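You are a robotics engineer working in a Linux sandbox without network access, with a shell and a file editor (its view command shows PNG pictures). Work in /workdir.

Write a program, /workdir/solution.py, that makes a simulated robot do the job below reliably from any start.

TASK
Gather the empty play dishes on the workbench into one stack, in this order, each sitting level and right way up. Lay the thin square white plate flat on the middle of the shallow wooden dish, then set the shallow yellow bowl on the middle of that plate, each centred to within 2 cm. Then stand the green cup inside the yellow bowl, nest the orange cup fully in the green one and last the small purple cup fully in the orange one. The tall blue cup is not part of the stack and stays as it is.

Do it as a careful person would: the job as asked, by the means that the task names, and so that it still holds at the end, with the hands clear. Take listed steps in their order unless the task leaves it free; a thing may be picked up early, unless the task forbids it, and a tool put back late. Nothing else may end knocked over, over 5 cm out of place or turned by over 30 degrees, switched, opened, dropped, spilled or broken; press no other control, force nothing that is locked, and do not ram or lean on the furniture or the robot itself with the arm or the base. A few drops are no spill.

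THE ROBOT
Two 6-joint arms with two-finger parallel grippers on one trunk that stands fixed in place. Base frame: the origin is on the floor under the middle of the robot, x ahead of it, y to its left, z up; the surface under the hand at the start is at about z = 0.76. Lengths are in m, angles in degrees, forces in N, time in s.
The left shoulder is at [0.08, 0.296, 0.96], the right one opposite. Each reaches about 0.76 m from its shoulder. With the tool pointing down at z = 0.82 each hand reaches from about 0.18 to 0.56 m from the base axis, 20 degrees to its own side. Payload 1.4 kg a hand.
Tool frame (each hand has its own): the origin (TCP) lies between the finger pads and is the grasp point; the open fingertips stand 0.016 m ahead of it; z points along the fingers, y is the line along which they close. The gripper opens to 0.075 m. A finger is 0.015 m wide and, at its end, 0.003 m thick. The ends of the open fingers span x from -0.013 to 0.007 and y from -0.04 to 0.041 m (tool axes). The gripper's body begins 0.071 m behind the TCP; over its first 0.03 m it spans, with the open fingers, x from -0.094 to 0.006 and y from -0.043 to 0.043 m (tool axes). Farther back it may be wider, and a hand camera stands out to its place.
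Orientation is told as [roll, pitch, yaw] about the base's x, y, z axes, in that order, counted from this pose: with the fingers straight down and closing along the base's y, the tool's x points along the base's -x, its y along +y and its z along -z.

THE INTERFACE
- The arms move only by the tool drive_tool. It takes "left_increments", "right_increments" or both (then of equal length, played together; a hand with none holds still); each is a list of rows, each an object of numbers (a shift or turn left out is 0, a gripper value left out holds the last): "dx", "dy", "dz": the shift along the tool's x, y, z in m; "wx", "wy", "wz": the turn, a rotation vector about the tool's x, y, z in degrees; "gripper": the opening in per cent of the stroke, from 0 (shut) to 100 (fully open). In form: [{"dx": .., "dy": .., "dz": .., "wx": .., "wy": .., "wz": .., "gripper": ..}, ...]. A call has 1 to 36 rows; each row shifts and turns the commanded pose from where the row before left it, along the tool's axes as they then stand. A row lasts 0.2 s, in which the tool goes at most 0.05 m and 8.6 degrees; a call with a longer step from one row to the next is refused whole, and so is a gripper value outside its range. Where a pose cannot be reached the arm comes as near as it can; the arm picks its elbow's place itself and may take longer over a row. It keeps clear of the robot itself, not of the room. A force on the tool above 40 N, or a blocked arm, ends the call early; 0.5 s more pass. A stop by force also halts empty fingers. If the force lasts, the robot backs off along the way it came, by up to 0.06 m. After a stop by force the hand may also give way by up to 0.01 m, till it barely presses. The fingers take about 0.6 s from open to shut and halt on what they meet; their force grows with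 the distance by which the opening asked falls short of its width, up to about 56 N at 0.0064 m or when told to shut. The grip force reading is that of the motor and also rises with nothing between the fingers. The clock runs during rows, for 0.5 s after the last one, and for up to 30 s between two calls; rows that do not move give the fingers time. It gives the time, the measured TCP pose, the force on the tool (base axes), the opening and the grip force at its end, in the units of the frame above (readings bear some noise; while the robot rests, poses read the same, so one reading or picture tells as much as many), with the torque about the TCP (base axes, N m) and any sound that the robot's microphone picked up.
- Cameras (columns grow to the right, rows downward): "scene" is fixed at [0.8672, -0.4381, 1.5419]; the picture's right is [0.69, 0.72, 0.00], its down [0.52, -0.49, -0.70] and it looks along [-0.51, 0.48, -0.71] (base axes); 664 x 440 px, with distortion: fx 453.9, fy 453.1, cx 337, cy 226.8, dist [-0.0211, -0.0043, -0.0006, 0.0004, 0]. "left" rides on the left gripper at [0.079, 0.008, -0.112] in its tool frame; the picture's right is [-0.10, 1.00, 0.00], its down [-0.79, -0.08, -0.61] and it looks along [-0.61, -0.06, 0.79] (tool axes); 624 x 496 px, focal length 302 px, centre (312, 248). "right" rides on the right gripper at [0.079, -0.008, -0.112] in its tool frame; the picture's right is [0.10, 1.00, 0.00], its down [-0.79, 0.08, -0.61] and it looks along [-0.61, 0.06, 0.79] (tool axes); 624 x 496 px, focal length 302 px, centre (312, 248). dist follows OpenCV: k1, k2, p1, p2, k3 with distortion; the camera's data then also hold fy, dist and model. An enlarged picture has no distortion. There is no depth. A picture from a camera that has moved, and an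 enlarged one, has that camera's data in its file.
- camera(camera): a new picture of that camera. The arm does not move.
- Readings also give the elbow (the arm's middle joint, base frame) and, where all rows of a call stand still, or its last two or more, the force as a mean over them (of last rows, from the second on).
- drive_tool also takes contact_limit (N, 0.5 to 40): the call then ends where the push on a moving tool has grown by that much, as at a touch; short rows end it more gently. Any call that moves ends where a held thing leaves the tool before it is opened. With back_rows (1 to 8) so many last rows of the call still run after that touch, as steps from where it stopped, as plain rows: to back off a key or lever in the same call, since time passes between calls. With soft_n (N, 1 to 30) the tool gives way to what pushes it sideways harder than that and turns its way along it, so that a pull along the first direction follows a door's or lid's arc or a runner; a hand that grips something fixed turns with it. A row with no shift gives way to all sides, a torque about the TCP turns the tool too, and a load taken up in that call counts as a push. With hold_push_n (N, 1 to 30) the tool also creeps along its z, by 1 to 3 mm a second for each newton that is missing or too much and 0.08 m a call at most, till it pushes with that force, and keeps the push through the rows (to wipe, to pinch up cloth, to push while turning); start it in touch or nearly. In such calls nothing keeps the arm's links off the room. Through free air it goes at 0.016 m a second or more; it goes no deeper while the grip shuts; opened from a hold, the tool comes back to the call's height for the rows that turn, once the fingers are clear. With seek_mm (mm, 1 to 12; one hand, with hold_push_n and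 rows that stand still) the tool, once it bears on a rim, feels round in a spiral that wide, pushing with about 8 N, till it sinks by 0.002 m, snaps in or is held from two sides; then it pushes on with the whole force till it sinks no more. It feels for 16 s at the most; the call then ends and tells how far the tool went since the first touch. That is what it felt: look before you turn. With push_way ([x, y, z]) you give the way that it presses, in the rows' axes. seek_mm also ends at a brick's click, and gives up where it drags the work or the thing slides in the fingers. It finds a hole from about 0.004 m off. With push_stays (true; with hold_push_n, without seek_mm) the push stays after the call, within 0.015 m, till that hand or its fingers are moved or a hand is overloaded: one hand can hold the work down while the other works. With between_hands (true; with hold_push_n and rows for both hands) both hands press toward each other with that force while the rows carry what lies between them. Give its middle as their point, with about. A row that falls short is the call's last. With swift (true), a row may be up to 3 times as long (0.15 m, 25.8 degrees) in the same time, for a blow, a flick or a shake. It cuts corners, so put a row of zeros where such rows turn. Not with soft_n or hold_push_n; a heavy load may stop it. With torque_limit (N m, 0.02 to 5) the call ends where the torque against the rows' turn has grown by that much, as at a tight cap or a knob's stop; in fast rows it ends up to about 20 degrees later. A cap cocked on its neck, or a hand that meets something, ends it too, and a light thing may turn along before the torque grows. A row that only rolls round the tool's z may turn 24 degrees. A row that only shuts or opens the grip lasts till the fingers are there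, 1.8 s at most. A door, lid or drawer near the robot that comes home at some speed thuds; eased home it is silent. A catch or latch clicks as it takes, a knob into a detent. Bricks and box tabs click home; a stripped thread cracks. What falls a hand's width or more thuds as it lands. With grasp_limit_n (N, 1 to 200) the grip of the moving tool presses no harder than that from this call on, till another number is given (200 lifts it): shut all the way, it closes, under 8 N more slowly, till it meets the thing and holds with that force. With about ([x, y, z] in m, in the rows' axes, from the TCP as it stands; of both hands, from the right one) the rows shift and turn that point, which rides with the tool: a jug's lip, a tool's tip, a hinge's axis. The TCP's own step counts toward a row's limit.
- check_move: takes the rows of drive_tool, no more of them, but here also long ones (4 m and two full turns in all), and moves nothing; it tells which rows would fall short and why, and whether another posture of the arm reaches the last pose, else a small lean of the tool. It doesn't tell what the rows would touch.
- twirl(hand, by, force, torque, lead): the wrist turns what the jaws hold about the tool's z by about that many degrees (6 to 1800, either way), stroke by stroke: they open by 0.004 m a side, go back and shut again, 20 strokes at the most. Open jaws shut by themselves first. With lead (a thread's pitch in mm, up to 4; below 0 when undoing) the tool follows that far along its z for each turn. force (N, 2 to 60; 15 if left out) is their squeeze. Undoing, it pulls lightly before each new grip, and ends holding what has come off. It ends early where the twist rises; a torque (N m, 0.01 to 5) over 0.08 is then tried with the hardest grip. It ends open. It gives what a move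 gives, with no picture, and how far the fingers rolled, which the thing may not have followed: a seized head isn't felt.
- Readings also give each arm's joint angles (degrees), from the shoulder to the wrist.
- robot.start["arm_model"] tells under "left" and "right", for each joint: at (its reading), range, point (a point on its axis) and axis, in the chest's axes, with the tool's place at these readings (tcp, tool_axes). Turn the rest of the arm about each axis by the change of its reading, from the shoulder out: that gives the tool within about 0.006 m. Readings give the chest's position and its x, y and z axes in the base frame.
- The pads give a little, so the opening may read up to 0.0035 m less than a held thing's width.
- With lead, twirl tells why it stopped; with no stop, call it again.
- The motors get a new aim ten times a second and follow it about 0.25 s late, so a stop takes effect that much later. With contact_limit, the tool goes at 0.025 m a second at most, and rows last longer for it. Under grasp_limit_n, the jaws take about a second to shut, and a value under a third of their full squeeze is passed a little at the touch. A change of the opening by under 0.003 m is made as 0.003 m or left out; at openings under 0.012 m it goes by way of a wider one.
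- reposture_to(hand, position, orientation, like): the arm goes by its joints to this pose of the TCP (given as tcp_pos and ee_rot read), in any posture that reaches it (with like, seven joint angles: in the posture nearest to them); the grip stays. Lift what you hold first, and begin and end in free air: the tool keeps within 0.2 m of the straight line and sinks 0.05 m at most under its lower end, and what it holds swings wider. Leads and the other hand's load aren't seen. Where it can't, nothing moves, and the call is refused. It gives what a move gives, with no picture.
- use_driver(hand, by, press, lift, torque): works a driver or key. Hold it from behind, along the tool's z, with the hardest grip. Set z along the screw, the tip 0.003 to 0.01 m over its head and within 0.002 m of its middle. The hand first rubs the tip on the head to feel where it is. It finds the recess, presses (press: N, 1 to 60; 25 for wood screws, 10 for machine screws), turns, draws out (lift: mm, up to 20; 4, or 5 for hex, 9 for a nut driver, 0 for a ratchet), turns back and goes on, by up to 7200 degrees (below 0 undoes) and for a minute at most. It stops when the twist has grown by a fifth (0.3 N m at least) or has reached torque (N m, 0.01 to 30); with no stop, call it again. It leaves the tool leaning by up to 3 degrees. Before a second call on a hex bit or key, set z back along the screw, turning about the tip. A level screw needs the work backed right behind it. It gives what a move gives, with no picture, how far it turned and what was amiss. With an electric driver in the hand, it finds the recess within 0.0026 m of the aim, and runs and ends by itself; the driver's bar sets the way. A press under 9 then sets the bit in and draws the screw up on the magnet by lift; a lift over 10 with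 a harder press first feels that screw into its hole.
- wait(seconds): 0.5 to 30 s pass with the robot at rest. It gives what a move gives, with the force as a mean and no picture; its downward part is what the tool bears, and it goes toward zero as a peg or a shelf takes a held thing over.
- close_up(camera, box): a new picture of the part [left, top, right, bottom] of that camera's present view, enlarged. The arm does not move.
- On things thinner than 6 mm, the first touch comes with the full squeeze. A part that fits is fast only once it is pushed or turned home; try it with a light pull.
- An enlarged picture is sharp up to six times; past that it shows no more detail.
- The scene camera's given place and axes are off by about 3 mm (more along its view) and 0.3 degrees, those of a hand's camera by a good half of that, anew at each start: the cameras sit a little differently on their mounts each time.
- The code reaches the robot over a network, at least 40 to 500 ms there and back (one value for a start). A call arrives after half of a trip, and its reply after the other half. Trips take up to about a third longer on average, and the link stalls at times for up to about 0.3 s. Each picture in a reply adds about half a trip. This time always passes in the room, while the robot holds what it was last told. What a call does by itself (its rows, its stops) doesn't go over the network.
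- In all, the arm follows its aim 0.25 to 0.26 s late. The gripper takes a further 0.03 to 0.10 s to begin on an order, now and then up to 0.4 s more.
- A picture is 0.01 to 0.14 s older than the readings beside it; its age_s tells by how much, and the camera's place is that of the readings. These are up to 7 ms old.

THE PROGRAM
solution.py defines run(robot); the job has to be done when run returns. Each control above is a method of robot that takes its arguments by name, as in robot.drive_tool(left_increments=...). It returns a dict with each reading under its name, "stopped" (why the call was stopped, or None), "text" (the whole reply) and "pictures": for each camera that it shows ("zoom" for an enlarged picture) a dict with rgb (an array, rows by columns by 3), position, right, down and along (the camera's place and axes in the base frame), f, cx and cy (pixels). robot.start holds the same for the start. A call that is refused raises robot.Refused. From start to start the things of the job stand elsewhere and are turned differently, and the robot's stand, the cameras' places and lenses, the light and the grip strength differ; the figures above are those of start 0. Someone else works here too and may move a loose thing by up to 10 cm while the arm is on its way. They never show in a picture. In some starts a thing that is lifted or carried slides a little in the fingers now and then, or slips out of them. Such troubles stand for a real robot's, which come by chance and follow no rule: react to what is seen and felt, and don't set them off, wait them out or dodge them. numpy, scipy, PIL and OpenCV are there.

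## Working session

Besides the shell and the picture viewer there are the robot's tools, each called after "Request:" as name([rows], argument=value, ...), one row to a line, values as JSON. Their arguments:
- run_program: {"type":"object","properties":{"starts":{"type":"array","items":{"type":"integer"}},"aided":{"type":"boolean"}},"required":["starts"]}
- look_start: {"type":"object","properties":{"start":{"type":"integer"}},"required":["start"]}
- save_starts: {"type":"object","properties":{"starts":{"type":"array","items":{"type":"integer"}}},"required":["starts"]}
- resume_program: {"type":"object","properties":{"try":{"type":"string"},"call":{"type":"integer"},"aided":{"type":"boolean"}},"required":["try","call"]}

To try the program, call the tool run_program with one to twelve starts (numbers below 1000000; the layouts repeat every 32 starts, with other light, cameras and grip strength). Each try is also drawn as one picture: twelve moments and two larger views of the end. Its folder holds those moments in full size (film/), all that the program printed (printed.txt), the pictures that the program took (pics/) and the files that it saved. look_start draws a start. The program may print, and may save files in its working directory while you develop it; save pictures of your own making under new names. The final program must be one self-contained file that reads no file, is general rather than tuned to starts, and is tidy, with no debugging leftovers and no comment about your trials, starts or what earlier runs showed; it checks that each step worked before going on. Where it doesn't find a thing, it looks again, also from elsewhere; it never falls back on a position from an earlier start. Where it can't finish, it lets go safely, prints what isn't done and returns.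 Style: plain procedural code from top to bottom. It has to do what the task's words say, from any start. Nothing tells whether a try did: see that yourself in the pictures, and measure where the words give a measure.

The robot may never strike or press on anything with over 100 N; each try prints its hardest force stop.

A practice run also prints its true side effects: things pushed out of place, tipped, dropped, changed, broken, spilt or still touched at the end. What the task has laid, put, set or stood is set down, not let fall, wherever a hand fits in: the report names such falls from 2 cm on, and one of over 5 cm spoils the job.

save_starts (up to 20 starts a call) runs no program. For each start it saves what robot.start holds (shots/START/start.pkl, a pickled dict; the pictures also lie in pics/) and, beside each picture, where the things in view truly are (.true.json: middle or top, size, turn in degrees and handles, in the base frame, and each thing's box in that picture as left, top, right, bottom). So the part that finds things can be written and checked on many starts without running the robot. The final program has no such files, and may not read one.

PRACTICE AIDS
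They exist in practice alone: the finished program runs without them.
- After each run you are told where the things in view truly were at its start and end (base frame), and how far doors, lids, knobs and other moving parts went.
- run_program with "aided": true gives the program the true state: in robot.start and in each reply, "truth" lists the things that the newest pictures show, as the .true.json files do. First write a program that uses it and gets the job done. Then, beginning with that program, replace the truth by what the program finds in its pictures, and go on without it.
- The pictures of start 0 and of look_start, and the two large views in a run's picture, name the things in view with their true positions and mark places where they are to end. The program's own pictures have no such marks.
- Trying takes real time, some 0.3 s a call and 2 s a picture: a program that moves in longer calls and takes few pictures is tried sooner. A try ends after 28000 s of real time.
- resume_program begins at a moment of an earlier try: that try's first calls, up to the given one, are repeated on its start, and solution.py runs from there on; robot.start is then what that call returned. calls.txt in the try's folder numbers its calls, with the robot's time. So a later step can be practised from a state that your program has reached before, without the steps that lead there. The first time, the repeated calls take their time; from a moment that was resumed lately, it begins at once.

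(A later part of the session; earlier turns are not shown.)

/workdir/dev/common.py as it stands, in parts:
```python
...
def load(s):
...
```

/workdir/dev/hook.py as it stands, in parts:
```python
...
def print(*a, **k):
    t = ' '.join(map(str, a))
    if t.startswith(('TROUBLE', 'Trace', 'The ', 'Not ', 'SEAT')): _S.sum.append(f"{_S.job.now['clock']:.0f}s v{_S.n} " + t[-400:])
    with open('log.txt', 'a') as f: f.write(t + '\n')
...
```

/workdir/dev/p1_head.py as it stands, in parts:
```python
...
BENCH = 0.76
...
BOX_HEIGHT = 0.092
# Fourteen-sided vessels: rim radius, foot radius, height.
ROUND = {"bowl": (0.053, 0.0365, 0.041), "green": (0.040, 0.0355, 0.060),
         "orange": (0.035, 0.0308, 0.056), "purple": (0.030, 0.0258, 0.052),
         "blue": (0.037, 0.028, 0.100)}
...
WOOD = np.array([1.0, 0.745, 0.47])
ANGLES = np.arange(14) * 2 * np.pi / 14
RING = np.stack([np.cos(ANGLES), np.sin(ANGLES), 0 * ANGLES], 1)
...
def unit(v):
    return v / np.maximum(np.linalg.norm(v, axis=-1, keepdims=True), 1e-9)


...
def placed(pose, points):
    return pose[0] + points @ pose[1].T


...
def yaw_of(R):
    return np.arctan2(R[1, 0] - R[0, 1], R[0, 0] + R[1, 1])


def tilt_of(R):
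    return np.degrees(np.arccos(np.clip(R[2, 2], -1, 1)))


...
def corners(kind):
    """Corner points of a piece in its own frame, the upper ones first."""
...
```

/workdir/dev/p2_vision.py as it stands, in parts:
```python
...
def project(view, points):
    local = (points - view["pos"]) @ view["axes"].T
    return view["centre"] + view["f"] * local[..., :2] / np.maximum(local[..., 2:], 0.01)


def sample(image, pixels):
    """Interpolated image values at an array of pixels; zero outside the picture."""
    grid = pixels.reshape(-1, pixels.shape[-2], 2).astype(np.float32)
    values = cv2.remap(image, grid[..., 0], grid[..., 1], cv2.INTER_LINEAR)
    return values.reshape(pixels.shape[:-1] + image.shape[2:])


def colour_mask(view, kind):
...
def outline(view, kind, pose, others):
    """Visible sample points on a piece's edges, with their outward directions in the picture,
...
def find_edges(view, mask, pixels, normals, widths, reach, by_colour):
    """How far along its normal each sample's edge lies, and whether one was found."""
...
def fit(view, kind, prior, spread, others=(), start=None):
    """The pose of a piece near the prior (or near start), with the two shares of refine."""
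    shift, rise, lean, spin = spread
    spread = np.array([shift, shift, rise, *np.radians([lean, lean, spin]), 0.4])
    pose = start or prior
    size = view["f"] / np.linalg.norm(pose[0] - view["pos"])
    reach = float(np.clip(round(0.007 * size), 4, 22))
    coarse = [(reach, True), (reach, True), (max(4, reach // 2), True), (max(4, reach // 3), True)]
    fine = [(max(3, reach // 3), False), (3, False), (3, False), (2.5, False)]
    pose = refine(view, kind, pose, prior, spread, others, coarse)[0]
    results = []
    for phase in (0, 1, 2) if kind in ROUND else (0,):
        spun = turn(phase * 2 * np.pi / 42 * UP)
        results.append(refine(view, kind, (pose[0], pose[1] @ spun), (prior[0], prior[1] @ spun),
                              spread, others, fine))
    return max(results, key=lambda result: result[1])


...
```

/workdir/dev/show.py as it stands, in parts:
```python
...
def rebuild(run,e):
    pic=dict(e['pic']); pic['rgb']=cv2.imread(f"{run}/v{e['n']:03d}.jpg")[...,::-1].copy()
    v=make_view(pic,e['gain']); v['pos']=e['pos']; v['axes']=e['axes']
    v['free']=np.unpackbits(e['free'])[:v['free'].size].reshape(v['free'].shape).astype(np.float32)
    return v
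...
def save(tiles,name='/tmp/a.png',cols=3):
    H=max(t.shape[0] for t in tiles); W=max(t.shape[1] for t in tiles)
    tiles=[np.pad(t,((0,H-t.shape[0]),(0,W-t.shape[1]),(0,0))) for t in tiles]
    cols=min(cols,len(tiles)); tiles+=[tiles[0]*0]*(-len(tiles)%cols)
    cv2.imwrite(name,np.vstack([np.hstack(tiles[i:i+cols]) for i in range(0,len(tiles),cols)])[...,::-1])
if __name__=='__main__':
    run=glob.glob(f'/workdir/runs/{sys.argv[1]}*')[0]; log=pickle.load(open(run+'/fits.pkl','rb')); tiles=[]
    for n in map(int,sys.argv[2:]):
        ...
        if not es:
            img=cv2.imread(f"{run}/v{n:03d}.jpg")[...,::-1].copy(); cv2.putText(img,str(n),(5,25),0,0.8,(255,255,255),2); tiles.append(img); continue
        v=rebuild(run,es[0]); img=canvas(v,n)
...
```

View /tmp/a.png

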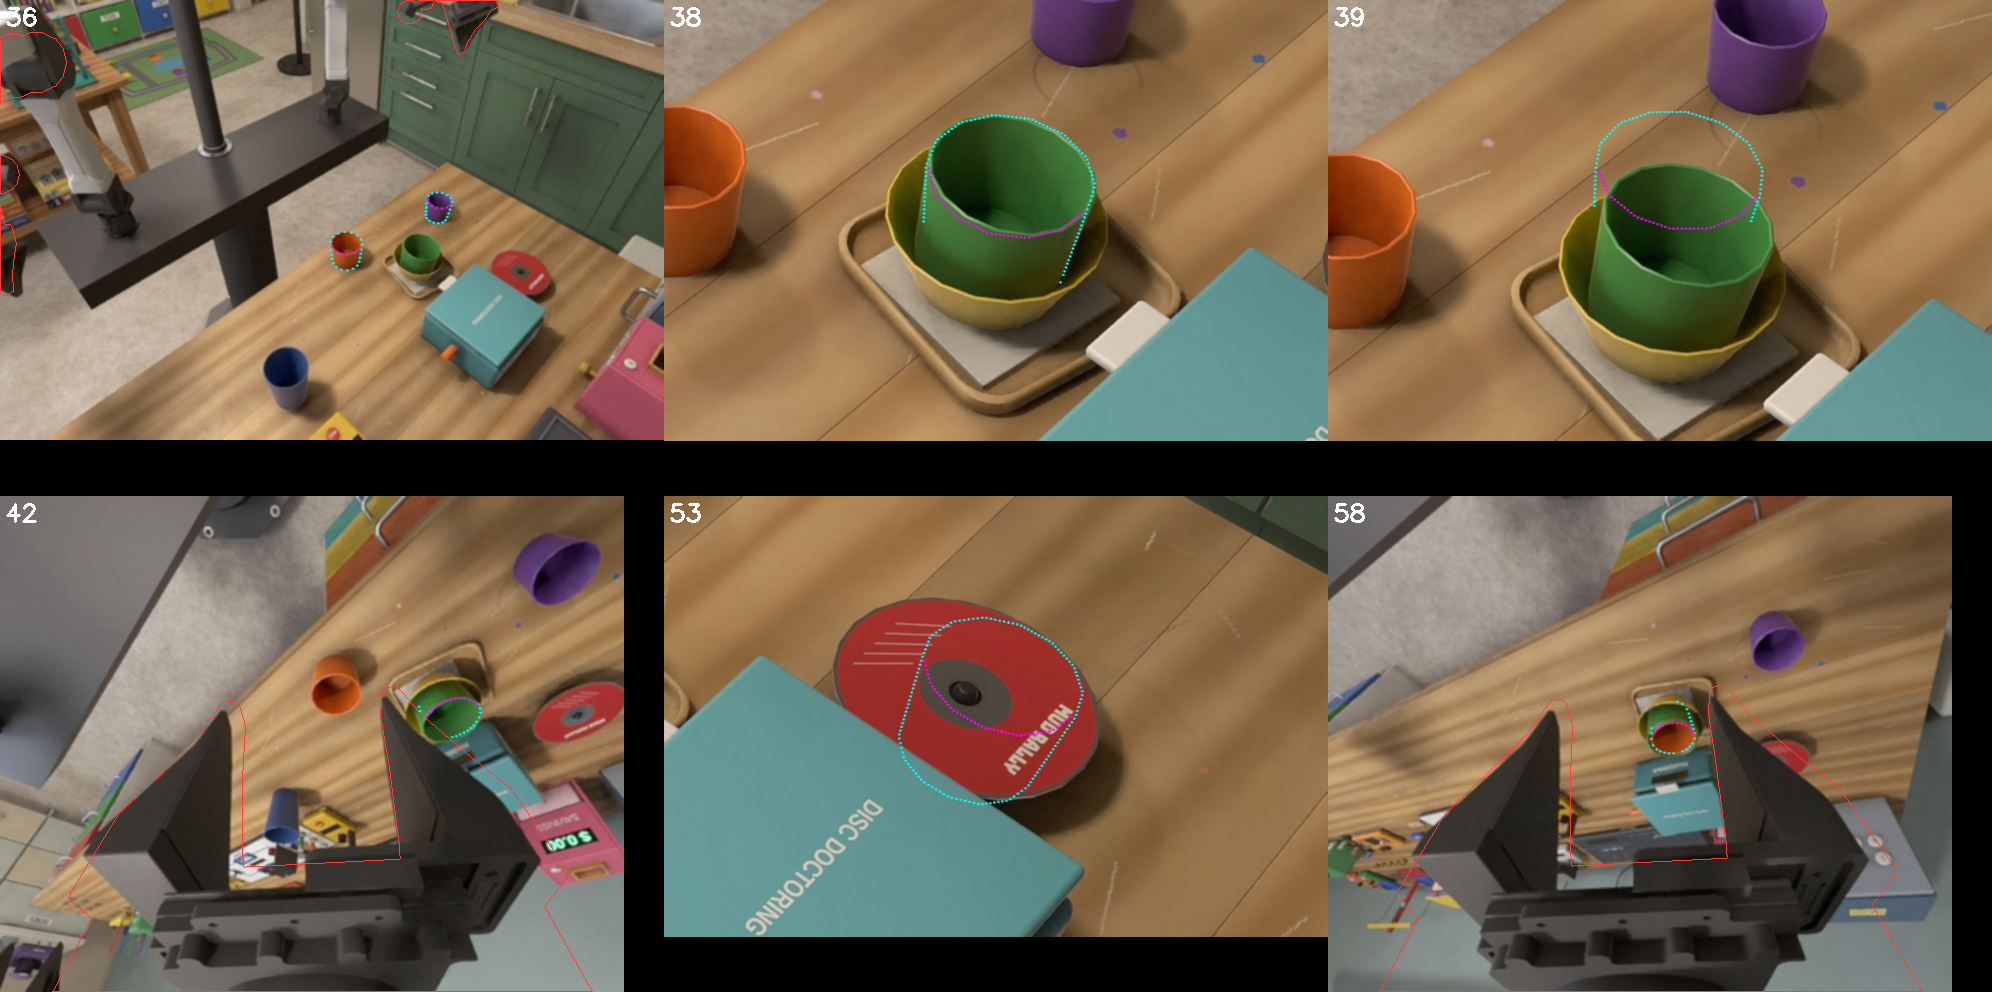

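```bash
cd /workdir/dev; cat > zoomfit.py <<'EOF'
exec(open('/workdir/dev/show.py').read().split("if __name__")[0])
def big(v,items,size=640):
    pts=np.vstack([project(v,placed(pose,corners(k))) for k,pose,o in items])
    lo,hi=pts.min(0)-12,pts.max(0)+12; s=size/(hi-lo).max()
    M=np.array([[s,0,-lo[0]*s],[0,s,-lo[1]*s]])
    img=cv2.warpAffine((np.clip(v['raw'],0,1)**0.7*255).astype(np.uint8),M,(size,size),flags=cv2.INTER_CUBIC)
    for k,pose,o in items:
        P,N,W,w,_=outline(v,k,pose,o)
        for (x,y),ww in zip((project(v,P)-lo)*s,W): cv2.circle(img,(int(x*16),int(y*16)),14,(255,0,255) if ww else (0,255,255),-1,cv2.LINE_AA,4)
    return img
if __name__=='__main__':
    run=glob.glob(f'/workdir/runs/{sys.argv[1]}*')[0]; log=pickle.load(open(run+'/fits.pkl','rb')); tiles=[]
    for n in map(int,sys.argv[2:]):
        es=[e for e in log if e['n']==n]; v=rebuild(run,es[0]); v['raw']=cv2.imread(f"{run}/v{n:03d}.jpg")[...,::-1]/255
        items=[]
        for k in set(e['kind'] for e in es):
            e=max([e for e in es if e['kind']==k],key=lambda e:e['result'][1]); items.append((k,e['result'][0],e['others']))
        img=big(v,items); cv2.putText(img,str(n),(5,25),0,0.8,(255,255,255),2); tiles.append(img)
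    save(tiles)
EOF
python3 zoomfit.py 009_start0 28 30 31 35 46 24; tail -12 ../runs/009_start0/log.txt | cut -c1-200
```

```text
 339.1 stack_vessel:reach l rows 4 at [535.1 144.9 850.8] miss [0.5 1.1 0.4] F [0.6 1.  2.5] open 4.7 gf 56.1 q [-10  38  82  53 -12 -95] 
 341.4 let_go:grip l rows 4 at [534.4 144.6 848.4] miss [-0.2  0.8 -2. ] F [-1.6  1.2  0.1] open 25.7 gf 0.0 q [-11  39  82  53 -12 -95] 
 343.4 let_go:drive l rows 6 at [535.4 144.6 890.6] miss [1.  0.  2.2] F [ 0.1  1.1 -1.6] open 25.7 gf 0.2 q [-11  36  76  61 -11 -95] 
 351.3 park:travel l rows 36 at [ 286.5  525.8 1066.9] miss [ 0.2 -0.6 -1.9] F [2.1 1.9 1. ] open 25.7 gf 0.1 q [53 -1 81 80 -7  7] 
  v077 still_ther dish   a 0.77 s 0.64 dp [0.  0.  0.1] dr [ 0.1 -0.1 -0. ] | true [529. 137. 766.] tilt 0 err [ 7.3 -6.9 -0.4]
  v077 still_ther dish   a 0.77 s 0.64 dp [0.  2.  0.1] dr [ 0.1 -0.1 -0.4] | true [529. 137. 766.] tilt 0 err [ 7.3 -7.  -0.4]
  v077 still_ther purple a 0.04 s 0.65 dp [-6.9  2.   0.1] dr [ 0.  -0.   0.7] | true [523. 134. 810.] tilt 7 err [35.7 11.9 -3.9]
  v077 still_ther purple a 0.21 s 0.82 dp [-9.4 -4.2  0. ] dr [ 0.  -0.  16.1] | true [523. 134. 810.] tilt 7 err [13.1  5.6 -4. ]
  v078 pick_out   purple a 0.64 s 0.54 dp [-2.7  4.3  0. ] dr [-0.1  0.   5.3] | true [523. 134. 810.] tilt 7 err [ -5.7  16.4 -24. ]
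  v077 seated     purple a 0.77 s 0.63 dp [ 0.5 -5.6  0.4] dr [-4.7  0.3 -1.5] | true [523. 134. 810.] tilt 7 err [ -5.1  12.9 -23.7]
SEAT purple off [-48.3   6.4   0. ] high -19.6 tilt 4.7
The stack is complete.
```

View /tmp/a.png

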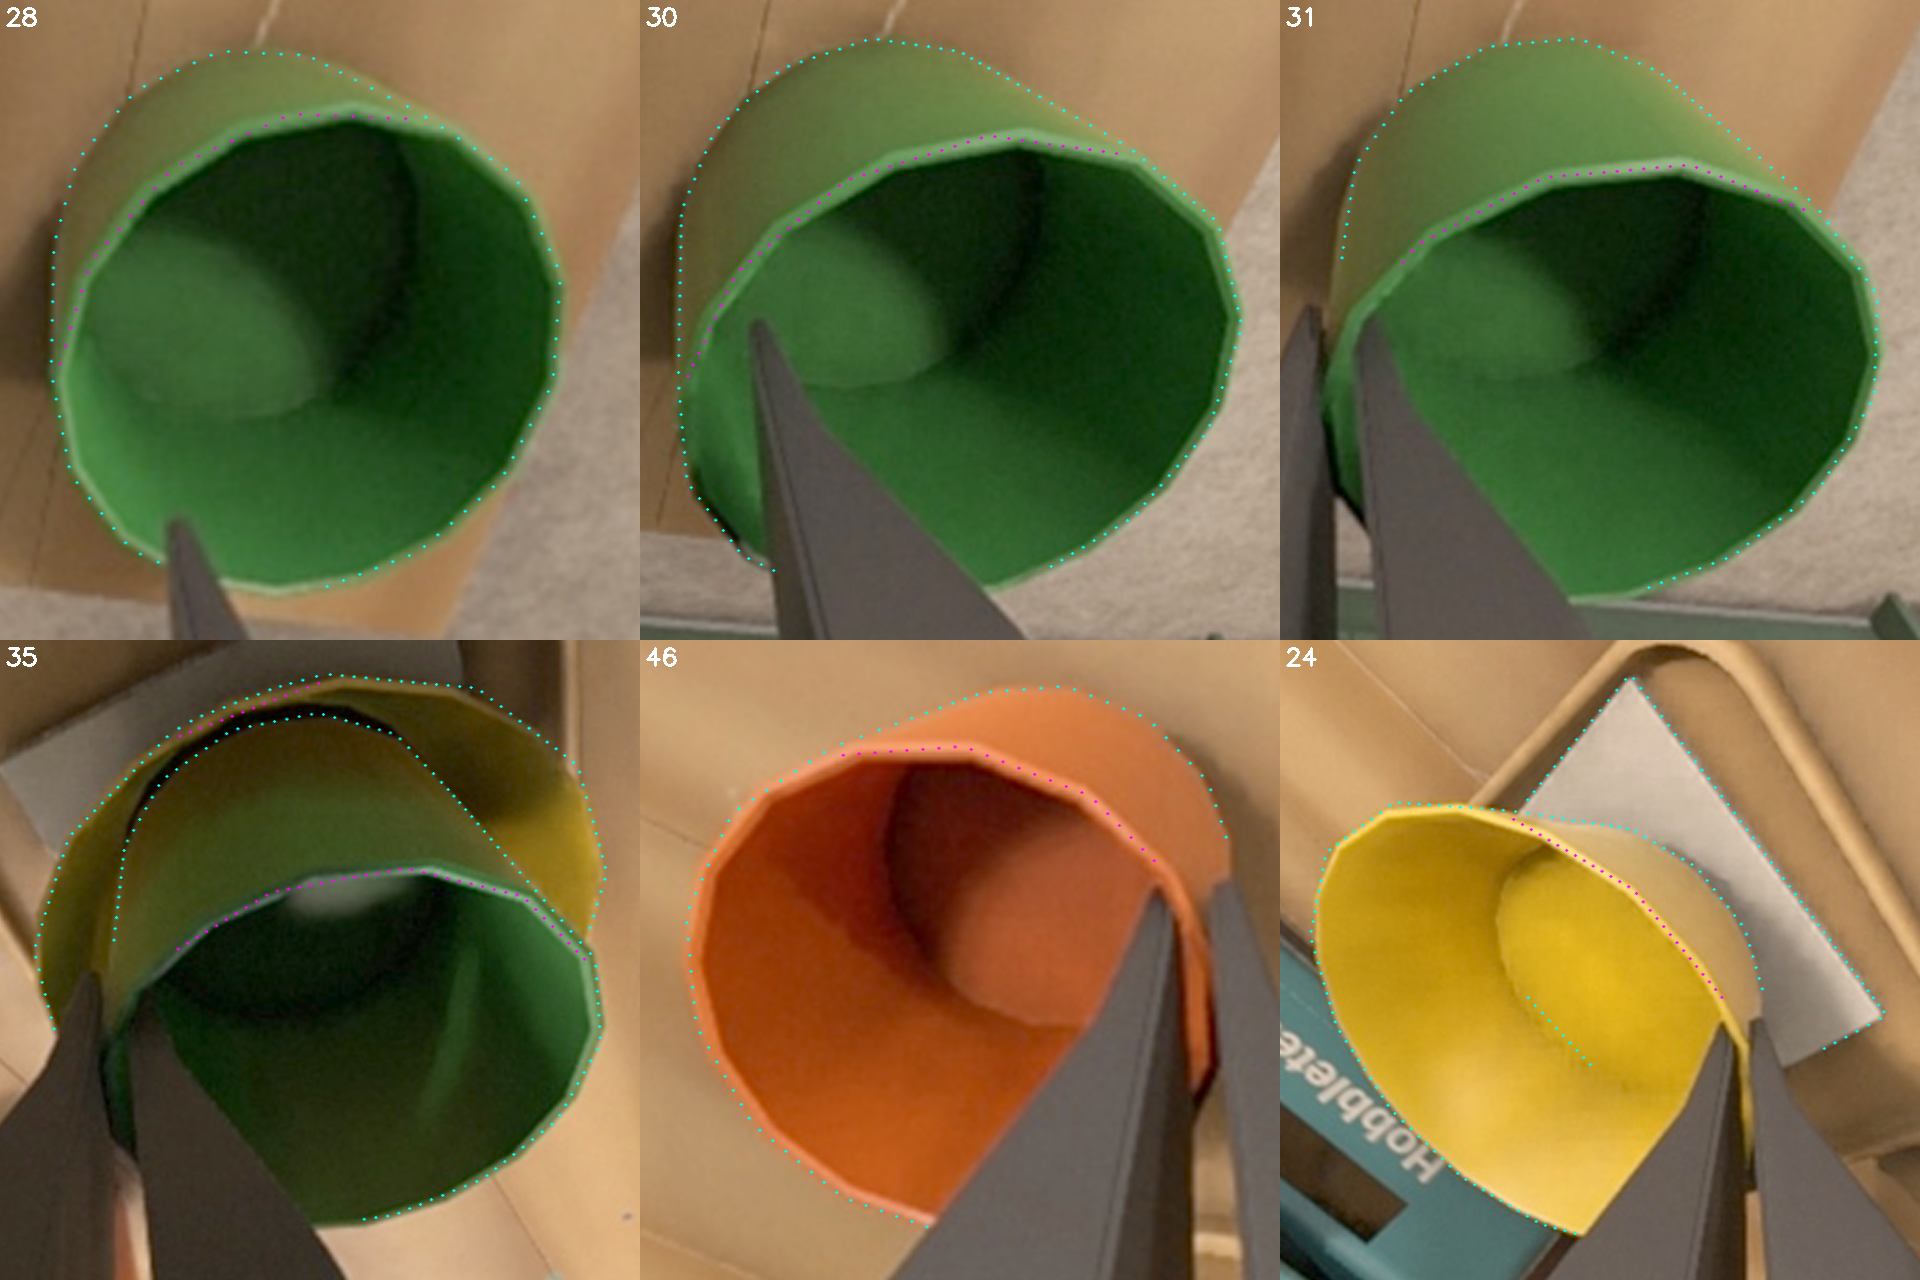

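```bash
cd /workdir/dev; cat > t11.py <<'EOF'
exec(open('/workdir/dev/show.py').read().split("if __name__")[0])
run=glob.glob(f'/workdir/runs/009_start0')[0]; log=pickle.load(open(run+'/fits.pkl','rb')); tiles=[]
for n,k in [(28,'green'),(29,'green'),(43,'orange'),(44,'orange'),(64,'purple'),(65,'purple'),(18,'bowl'),(19,'bowl')]:
    es=[e for e in log if e['n']==n and e['kind']==k]
    if not es: print('none',n); continue
    e=max(es,key=lambda e:e['result'][1]); v=rebuild(run,e); raw=cv2.imread(f"{run}/v{n:03d}.jpg")[...,::-1].astype(np.float32)/255
    rim,foot,h=ROUND[k]
    a=np.radians(np.arange(0,360,0.25)); r=rim+np.linspace(0.005,-0.007,96)
    P=np.stack([r[:,None]*np.cos(a),r[:,None]*np.sin(a),h+0*r[:,None]*a],-1)
    img=sample(raw,project(v,placed(e['result'][0],P)))
    img=(np.clip(img/img.max(),0,1)**0.7*255).astype(np.uint8).copy()
    for i in range(14): cv2.circle(img,(int(i*1440/14),40),2,(255,0,255),-1)
    cv2.putText(img,f"{n} {k} yaw {e['T'][k].get('turn', e['T'][k].get('yaw'))} {np.degrees(yaw_of(e['result'][0][1])):.1f}",(5,15),0,0.5,(255,255,255),1)
    tiles.append(img)
save(tiles,cols=1); print(e['T'][k])
EOF
python3 t11.py
```

```text
{'name': 'bubble trough', 'centre': [0.577, 0.416, 0.781], 'size': [0.106, 0.103, 0.041], 'yaw': 52.0, 'tilt': 0, 'foot_top_z': [0.76, 0.801]}
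```

View /tmp/a.png

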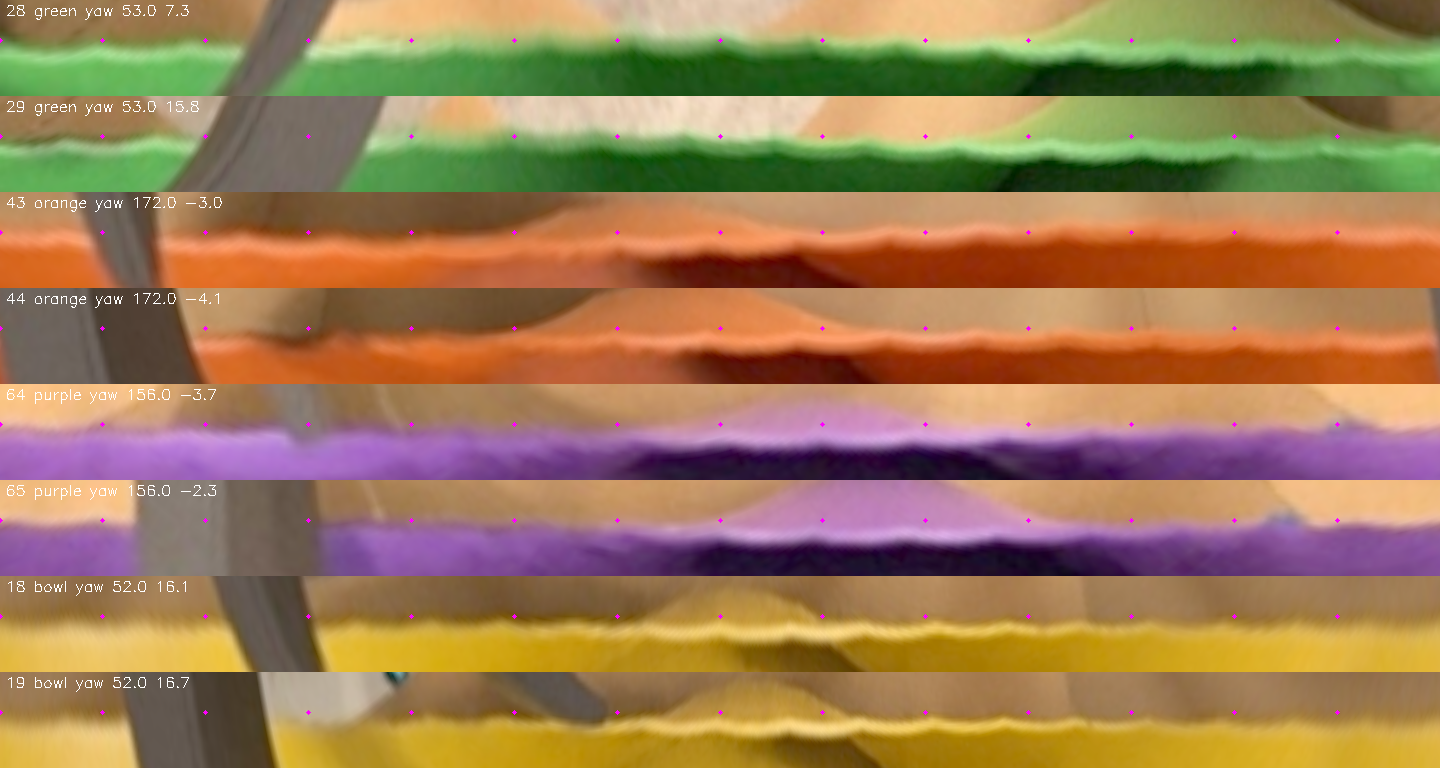

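```bash
cd /workdir/dev; sed -i 's/# Fourteen-sided vessels/# Sixteen-sided vessels/; s/ANGLES = np.arange(14) \* 2 \* np.pi \/ 14/ANGLES = np.arange(16) * 2 * np.pi \/ 16/' p1_head.py; sed -i 's/phase \* 2 \* np.pi \/ 42 \* UP/phase * ANGLES[1] \/ 3 * UP/' p2_vision.py
cat > t12.py <<'EOF'
exec(open('/workdir/dev/show.py').read().split("if __name__")[0])
from scipy.optimize import minimize
np.set_printoptions(precision=2, suppress=True, linewidth=200)
data={k:[] for k in ('bowl','green','orange','purple')}
for run in sorted(glob.glob('/workdir/runs/00[89]*')):
    log=pickle.load(open(run+'/fits.pkl','rb')); seen=set()
    for e in sorted(log,key=lambda e:-e['result'][1]):
        k=e['kind']
        if k in data and e['result'][1]>0.7 and (e['n'],k) not in seen and e['by'] in('pick_out','sight') and e['T'][k]['centre'][2]<0.7905 and e['result'][2]>0.8 and e['T'][k]['tilt']==0:
            seen.add((e['n'],k)); v=rebuild(run,e); 
            for key in ('hsv',): pass
            data[k].append((run[-10:],e,v))
# joint least squares on the shape: rim, foot, height, with free poses
def measure(v,k,pose,others):
    mask=colour_mask(v,k)
    P,N,W,(w,tr),s=outline(v,k,pose,others)
    off,found=find_edges(v,mask,project(v,P),N,W,3,False)
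    local=(P-v['pos'])@v['axes'].T; depth=local[:,2:]
    slope=(np.c_[N,-(N*local[:,:2]).sum(1)/depth[:,0]]*v['f']/depth)@v['axes']
    L=(P-pose[0])@pose[1]; t=L[:,2]/ROUND[k][2]; rad=unit(L*[1,1,0])@pose[1].T
    dr=(slope*rad).sum(1)
    J=np.c_[slope,np.cross(P-pose[0],slope),W==0]
    S=np.c_[dr*t*(W==0),dr*(1-t),(slope@pose[1][:,2])*t,dr*(W>0)]
    return off[found],J[found],S[found],tr[found]
for k,D in data.items():
    rows=[]
    for r,e,v in D:
        pose,a,s=fit(v,k,e['result'][0],e['spread'],e['others'])
        print(k,r,e['n'],e['by'],'%.2f -> %.2f'%(e['result'][1],a),'yaw-true %.1f'%((np.degrees(yaw_of(pose[1]))-e['T'][k]['yaw']+11.25)%22.5-11.25),'tilt %.1f'%tilt_of(pose[1]), 'dz %.1f'%((pose[0][2]-BENCH)*1000))
        rows.append((measure(v,k,pose,e['others']),e['by']=='pick_out'))
    n=len(rows); A=np.zeros((7*n+4,)*2); x=np.zeros(7*n+4)
    for it in range(4):
        A[:]=0; b=np.zeros(7*n+4)
        for i,((off,J,S,tr),scene) in enumerate(rows):
            F=np.zeros((len(off),7*n+4)); F[:,7*i:7*i+7]=J; F[:,-4:]=S
            w=tr/(1+((off-F@x)/0.6)**2); A+=F.T@(F*w[:,None]); b+=F.T@(w*off)
            A[7*i:7*i+7,7*i:7*i+7]+=np.diag(np.array([0.01,0.01,0.001 if scene else 0.006,0.005 if scene else 0.04,0.005 if scene else 0.04,0.1,0.15])**-2.0)
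        A[-4:,-4:]+=np.eye(4)/0.002**2
        x=np.linalg.solve(A,b)
    print('==>',k,'d(rim,foot,height,band) mm',x[-4:]*1000,'sd',np.sqrt(np.diag(np.linalg.inv(A))[-4:])*1000,'infl',x[6:-4:7])
EOF
python3 t12.py
```

```text
bowl 008_start0 24 sight 0.87 -> 0.92 yaw-true 6.7 tilt 1.6 dz 1.7
bowl 008_start0 4 pick_out 0.87 -> 0.90 yaw-true 6.0 tilt 0.3 dz 0.2
bowl 008_start0 25 sight 0.83 -> 0.88 yaw-true 10.4 tilt 0.1 dz -0.7
bowl 008_start0 26 sight 0.76 -> 0.82 yaw-true -3.1 tilt 0.2 dz -1.5
bowl 009_start0 18 sight 0.89 -> 0.93 yaw-true -5.4 tilt 1.8 dz 1.7
bowl 009_start0 5 pick_out 0.87 -> 0.89 yaw-true 6.8 tilt 0.3 dz 0.2
bowl 009_start0 19 sight 0.83 -> 0.89 yaw-true 9.1 tilt 0.2 dz -0.6
bowl 009_start0 20 sight 0.83 -> 0.87 yaw-true 5.0 tilt 0.1 dz -1.7
bowl 009_start1 5 pick_out 0.79 -> 0.84 yaw-true 0.7 tilt 1.1 dz -1.4
==> bowl d(rim,foot,height,band) mm [ 0.04 -0.25 -0.1  -0.17] sd [0.09 0.33 0.45 0.14] infl [-0.01  0.02 -0.01  0.    0.    0.01 -0.02  0.01 -0.02]
green 008_start0 5 pick_out 0.88 -> 0.92 yaw-true 0.3 tilt 0.3 dz -0.5
green 009_start0 6 pick_out 0.89 -> 0.93 yaw-true 3.0 tilt 0.3 dz -0.3
green 009_start0 30 sight 0.80 -> 0.87 yaw-true 0.5 tilt 0.7 dz -0.0
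green 009_start0 28 sight 0.80 -> 0.84 yaw-true 0.3 tilt 0.5 dz -2.4
green 009_start0 29 sight 0.79 -> 0.85 yaw-true 1.0 tilt 0.1 dz -0.5
green 009_start1 6 pick_out 0.84 -> 0.87 yaw-true 0.4 tilt 0.6 dz -1.0
==> green d(rim,foot,height,band) mm [-0.39 -0.15  0.5  -0.11] sd [0.1  0.21 0.31 0.12] infl [ 0.02  0.02 -0.01  0.   -0.    0.  ]
orange 008_start0 6 pick_out 0.85 -> 0.83 yaw-true 1.5 tilt 0.5 dz -0.5
orange 009_start0 44 sight 0.87 -> 0.87 yaw-true 3.0 tilt 0.6 dz 3.5
orange 009_start0 45 sight 0.87 -> 0.89 yaw-true -0.0 tilt 0.6 dz -0.9
orange 009_start0 7 pick_out 0.85 -> 0.83 yaw-true 0.9 tilt 0.5 dz -0.5
orange 009_start0 43 sight 0.79 -> 0.82 yaw-true 0.1 tilt 0.8 dz -2.9
orange 009_start1 7 pick_out 0.87 -> 0.87 yaw-true 2.5 tilt 0.8 dz -1.0
==> orange d(rim,foot,height,band) mm [-0.31  0.28 -0.93 -0.34] sd [0.11 0.22 0.38 0.12] infl [ 0.02 -0.01  0.    0.01 -0.01 -0.02]
purple 008_start0 7 pick_out 0.84 -> 0.84 yaw-true -0.4 tilt 0.4 dz -0.3
purple 009_start0 64 sight 0.94 -> 0.90 yaw-true -0.9 tilt 1.2 dz -1.9
purple 009_start0 65 sight 0.92 -> 0.96 yaw-true 1.9 tilt 1.0 dz -2.0
purple 009_start0 66 sight 0.91 -> 0.92 yaw-true 0.6 tilt 0.6 dz -1.9
purple 009_start0 59 sight 0.88 -> 0.88 yaw-true -3.0 tilt 4.9 dz -13.0
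purple 009_start0 63 pick_out 0.86 -> 0.84 yaw-true 0.3 tilt 0.4 dz -0.4
purple 009_start0 8 pick_out 0.84 -> 0.84 yaw-true -0.4 tilt 0.4 dz -0.3
purple 009_start1 8 pick_out 0.73 -> 0.75 yaw-true -0.3 tilt 0.2 dz 0.1
==> purple d(rim,foot,height,band) mm [-0.3   0.03  0.02  0.06] sd [0.1  0.28 0.35 0.12] infl [-0.01 -0.01 -0.    0.01 -0.01 -0.05 -0.01  0.06]
```

```bash
cd /workdir/dev; cat > t13.py <<'EOF'
exec(open('/workdir/dev/t12.py').read().split("# joint least")[0])
for k in ('bowl','orange','purple'):
  for n in (14,15,16,18,20,24):
    ANGLES=np.arange(n)*2*np.pi/n; RING=np.stack([np.cos(ANGLES),np.sin(ANGLES),0*ANGLES],1)
    out=[]
    for r,e,v in data[k]:
        pose,a,s=fit(v,k,e['result'][0],e['spread'],e['others'])
        out.append((a,(np.degrees(yaw_of(pose[1]))-e['T'][k]['yaw']+180/n)%(360/n)-180/n))
    out=np.array(out); print(k,n,'%.3f'%out[:,0].mean(),out[:,1].round(0))
EOF
python3 t13.py; grep -o "'size[^]]*]" ../runs/009_start0/log.txt | sort | uniq -c; python3 -c "
import pickle
l=pickle.load(open('/workdir/runs/009_start0/fits.pkl','rb'))
for k,t in l[-1]['T'].items(): print(k,t)
for k,t in l[10]['T'].items(): print(k,t)"
```

```text
bowl 14 0.846 [ 12.   2.  10.  -3. -11.   3.  -2.  -1. -11.]
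bowl 15 0.868 [  9.   9.   2. -12.   3.   9.   6.  -9.   4.]
bowl 16 0.883 [ 7.  6. 10. -3. -5.  7.  9.  5.  1.]
bowl 18 0.912 [-6. -1. -8. -8.  5. -0. -2.  2. -6.]
bowl 20 0.942 [-3. -0. -3. -3.  0. -1. -1. -1. -1.]
bowl 24 0.930 [-0. -3.  5. -4.  4. -3. -2.  5. -5.]
orange 14 0.831 [11.  3.  1. 12.  5. -3.]
orange 15 0.844 [-9.  0. -1. -9. -2.  3.]
orange 16 0.852 [ 2.  3. -0.  1.  0.  3.]
orange 18 0.848 [ 3.  1. -3.  8. -6. -4.]
orange 20 0.854 [ 3.  7. -5.  3. -1.  1.]
orange 24 0.865 [ 0.  2.  6.  3. -1. -3.]
purple 14 0.852 [-7. -6.  6.  7. -3.  9. -7.  7.]
purple 15 0.850 [ 10. -11. -10. -10.  -5.  -5.   9.  -2.]
purple 16 0.867 [-0. -1.  2.  1. -3.  0. -0. -0.]
purple 18 0.857 [-9.  0.  2. -7.  1. -3. -9.  4.]
purple 20 0.861 [-2. -1.  5. -9.  9.  1. -3. -3.]
purple 24 0.856 [ 5. -7. -4.  7. -1.  3.  7.  1.]
plate {'name': 'art tile', 'centre': [0.528, 0.125, 0.766], 'size': [0.09, 0.09, 0.004], 'yaw': 82.0, 'tilt': 0, 'foot_top_z': [0.764, 0.768]}
dish {'name': 'coin dish', 'centre': [0.529, 0.137, 0.766], 'size': [0.13, 0.13, 0.012], 'yaw': 78.0, 'tilt': 0, 'foot_top_z': [0.76, 0.772]}
bowl {'name': 'bubble trough', 'centre': [0.522, 0.131, 0.788], 'size': [0.106, 0.103, 0.041], 'yaw': 29.0, 'tilt': 0, 'foot_top_z': [0.768, 0.809]}
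green {'name': 'big nesting cup', 'centre': [0.522, 0.133, 0.806], 'size': [0.08, 0.078, 0.06], 'yaw': -175.0, 'tilt': 7, 'foot_top_z': [0.771, 0.84]}
orange {'name': 'middle nesting cup', 'centre': [0.522, 0.135, 0.808], 'size': [0.07, 0.068, 0.056], 'yaw': -131.0, 'tilt': 7, 'foot_top_z': [0.774, 0.841]}
purple {'name': 'small nesting cup', 'centre': [0.523, 0.134, 0.81], 'size': [0.06, 0.058, 0.052], 'yaw': 171.0, 'tilt': 7, 'foot_top_z': [0.78, 0.84]}
blue {'name': 'plastic cup', 'centre': [0.55, -0.25, 0.81], 'size': [0.074, 0.072, 0.1], 'yaw': 90.0, 'tilt': 0, 'foot_top_z': [0.76, 0.86]}
plate {'name': 'art tile', 'centre': [0.55, -0.25, 0.862], 'size': [0.09, 0.09, 0.004], 'yaw': 90.0, 'tilt': 0, 'foot_top_z': [0.86, 0.864]}
dish {'name': 'coin dish', 'centre': [0.529, 0.137, 0.766], 'size': [0.13, 0.13, 0.012], 'yaw': 78.0, 'tilt': 0, 'foot_top_z': [0.76, 0.772]}
bowl {'name': 'bubble trough', 'centre': [0.577, 0.416, 0.781], 'size': [0.106, 0.103, 0.041], 'yaw': 52.0, 'tilt': 0, 'foot_top_z': [0.76, 0.801]}
green {'name': 'big nesting cup', 'centre': [0.402, 0.419, 0.79], 'size': [0.08, 0.078, 0.06], 'yaw': 53.0, 'tilt': 0, 'foot_top_z': [0.76, 0.82]}
orange {'name': 'middle nesting cup', 'centre': [0.393, 0.041, 0.788], 'size': [0.07, 0.068, 0.056], 'yaw': 172.0, 'tilt': 0, 'foot_top_z': [0.76, 0.816]}
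purple {'name': 'small nesting cup', 'centre': [0.445, 0.303, 0.786], 'size': [0.06, 0.058, 0.052], 'yaw': 153.0, 'tilt': 0, 'foot_top_z': [0.76, 0.812]}
blue {'name': 'plastic cup', 'centre': [0.55, -0.25, 0.81], 'size': [0.074, 0.072, 0.1], 'yaw': 90.0, 'tilt': 0, 'foot_top_z': [0.76, 0.86]}
```

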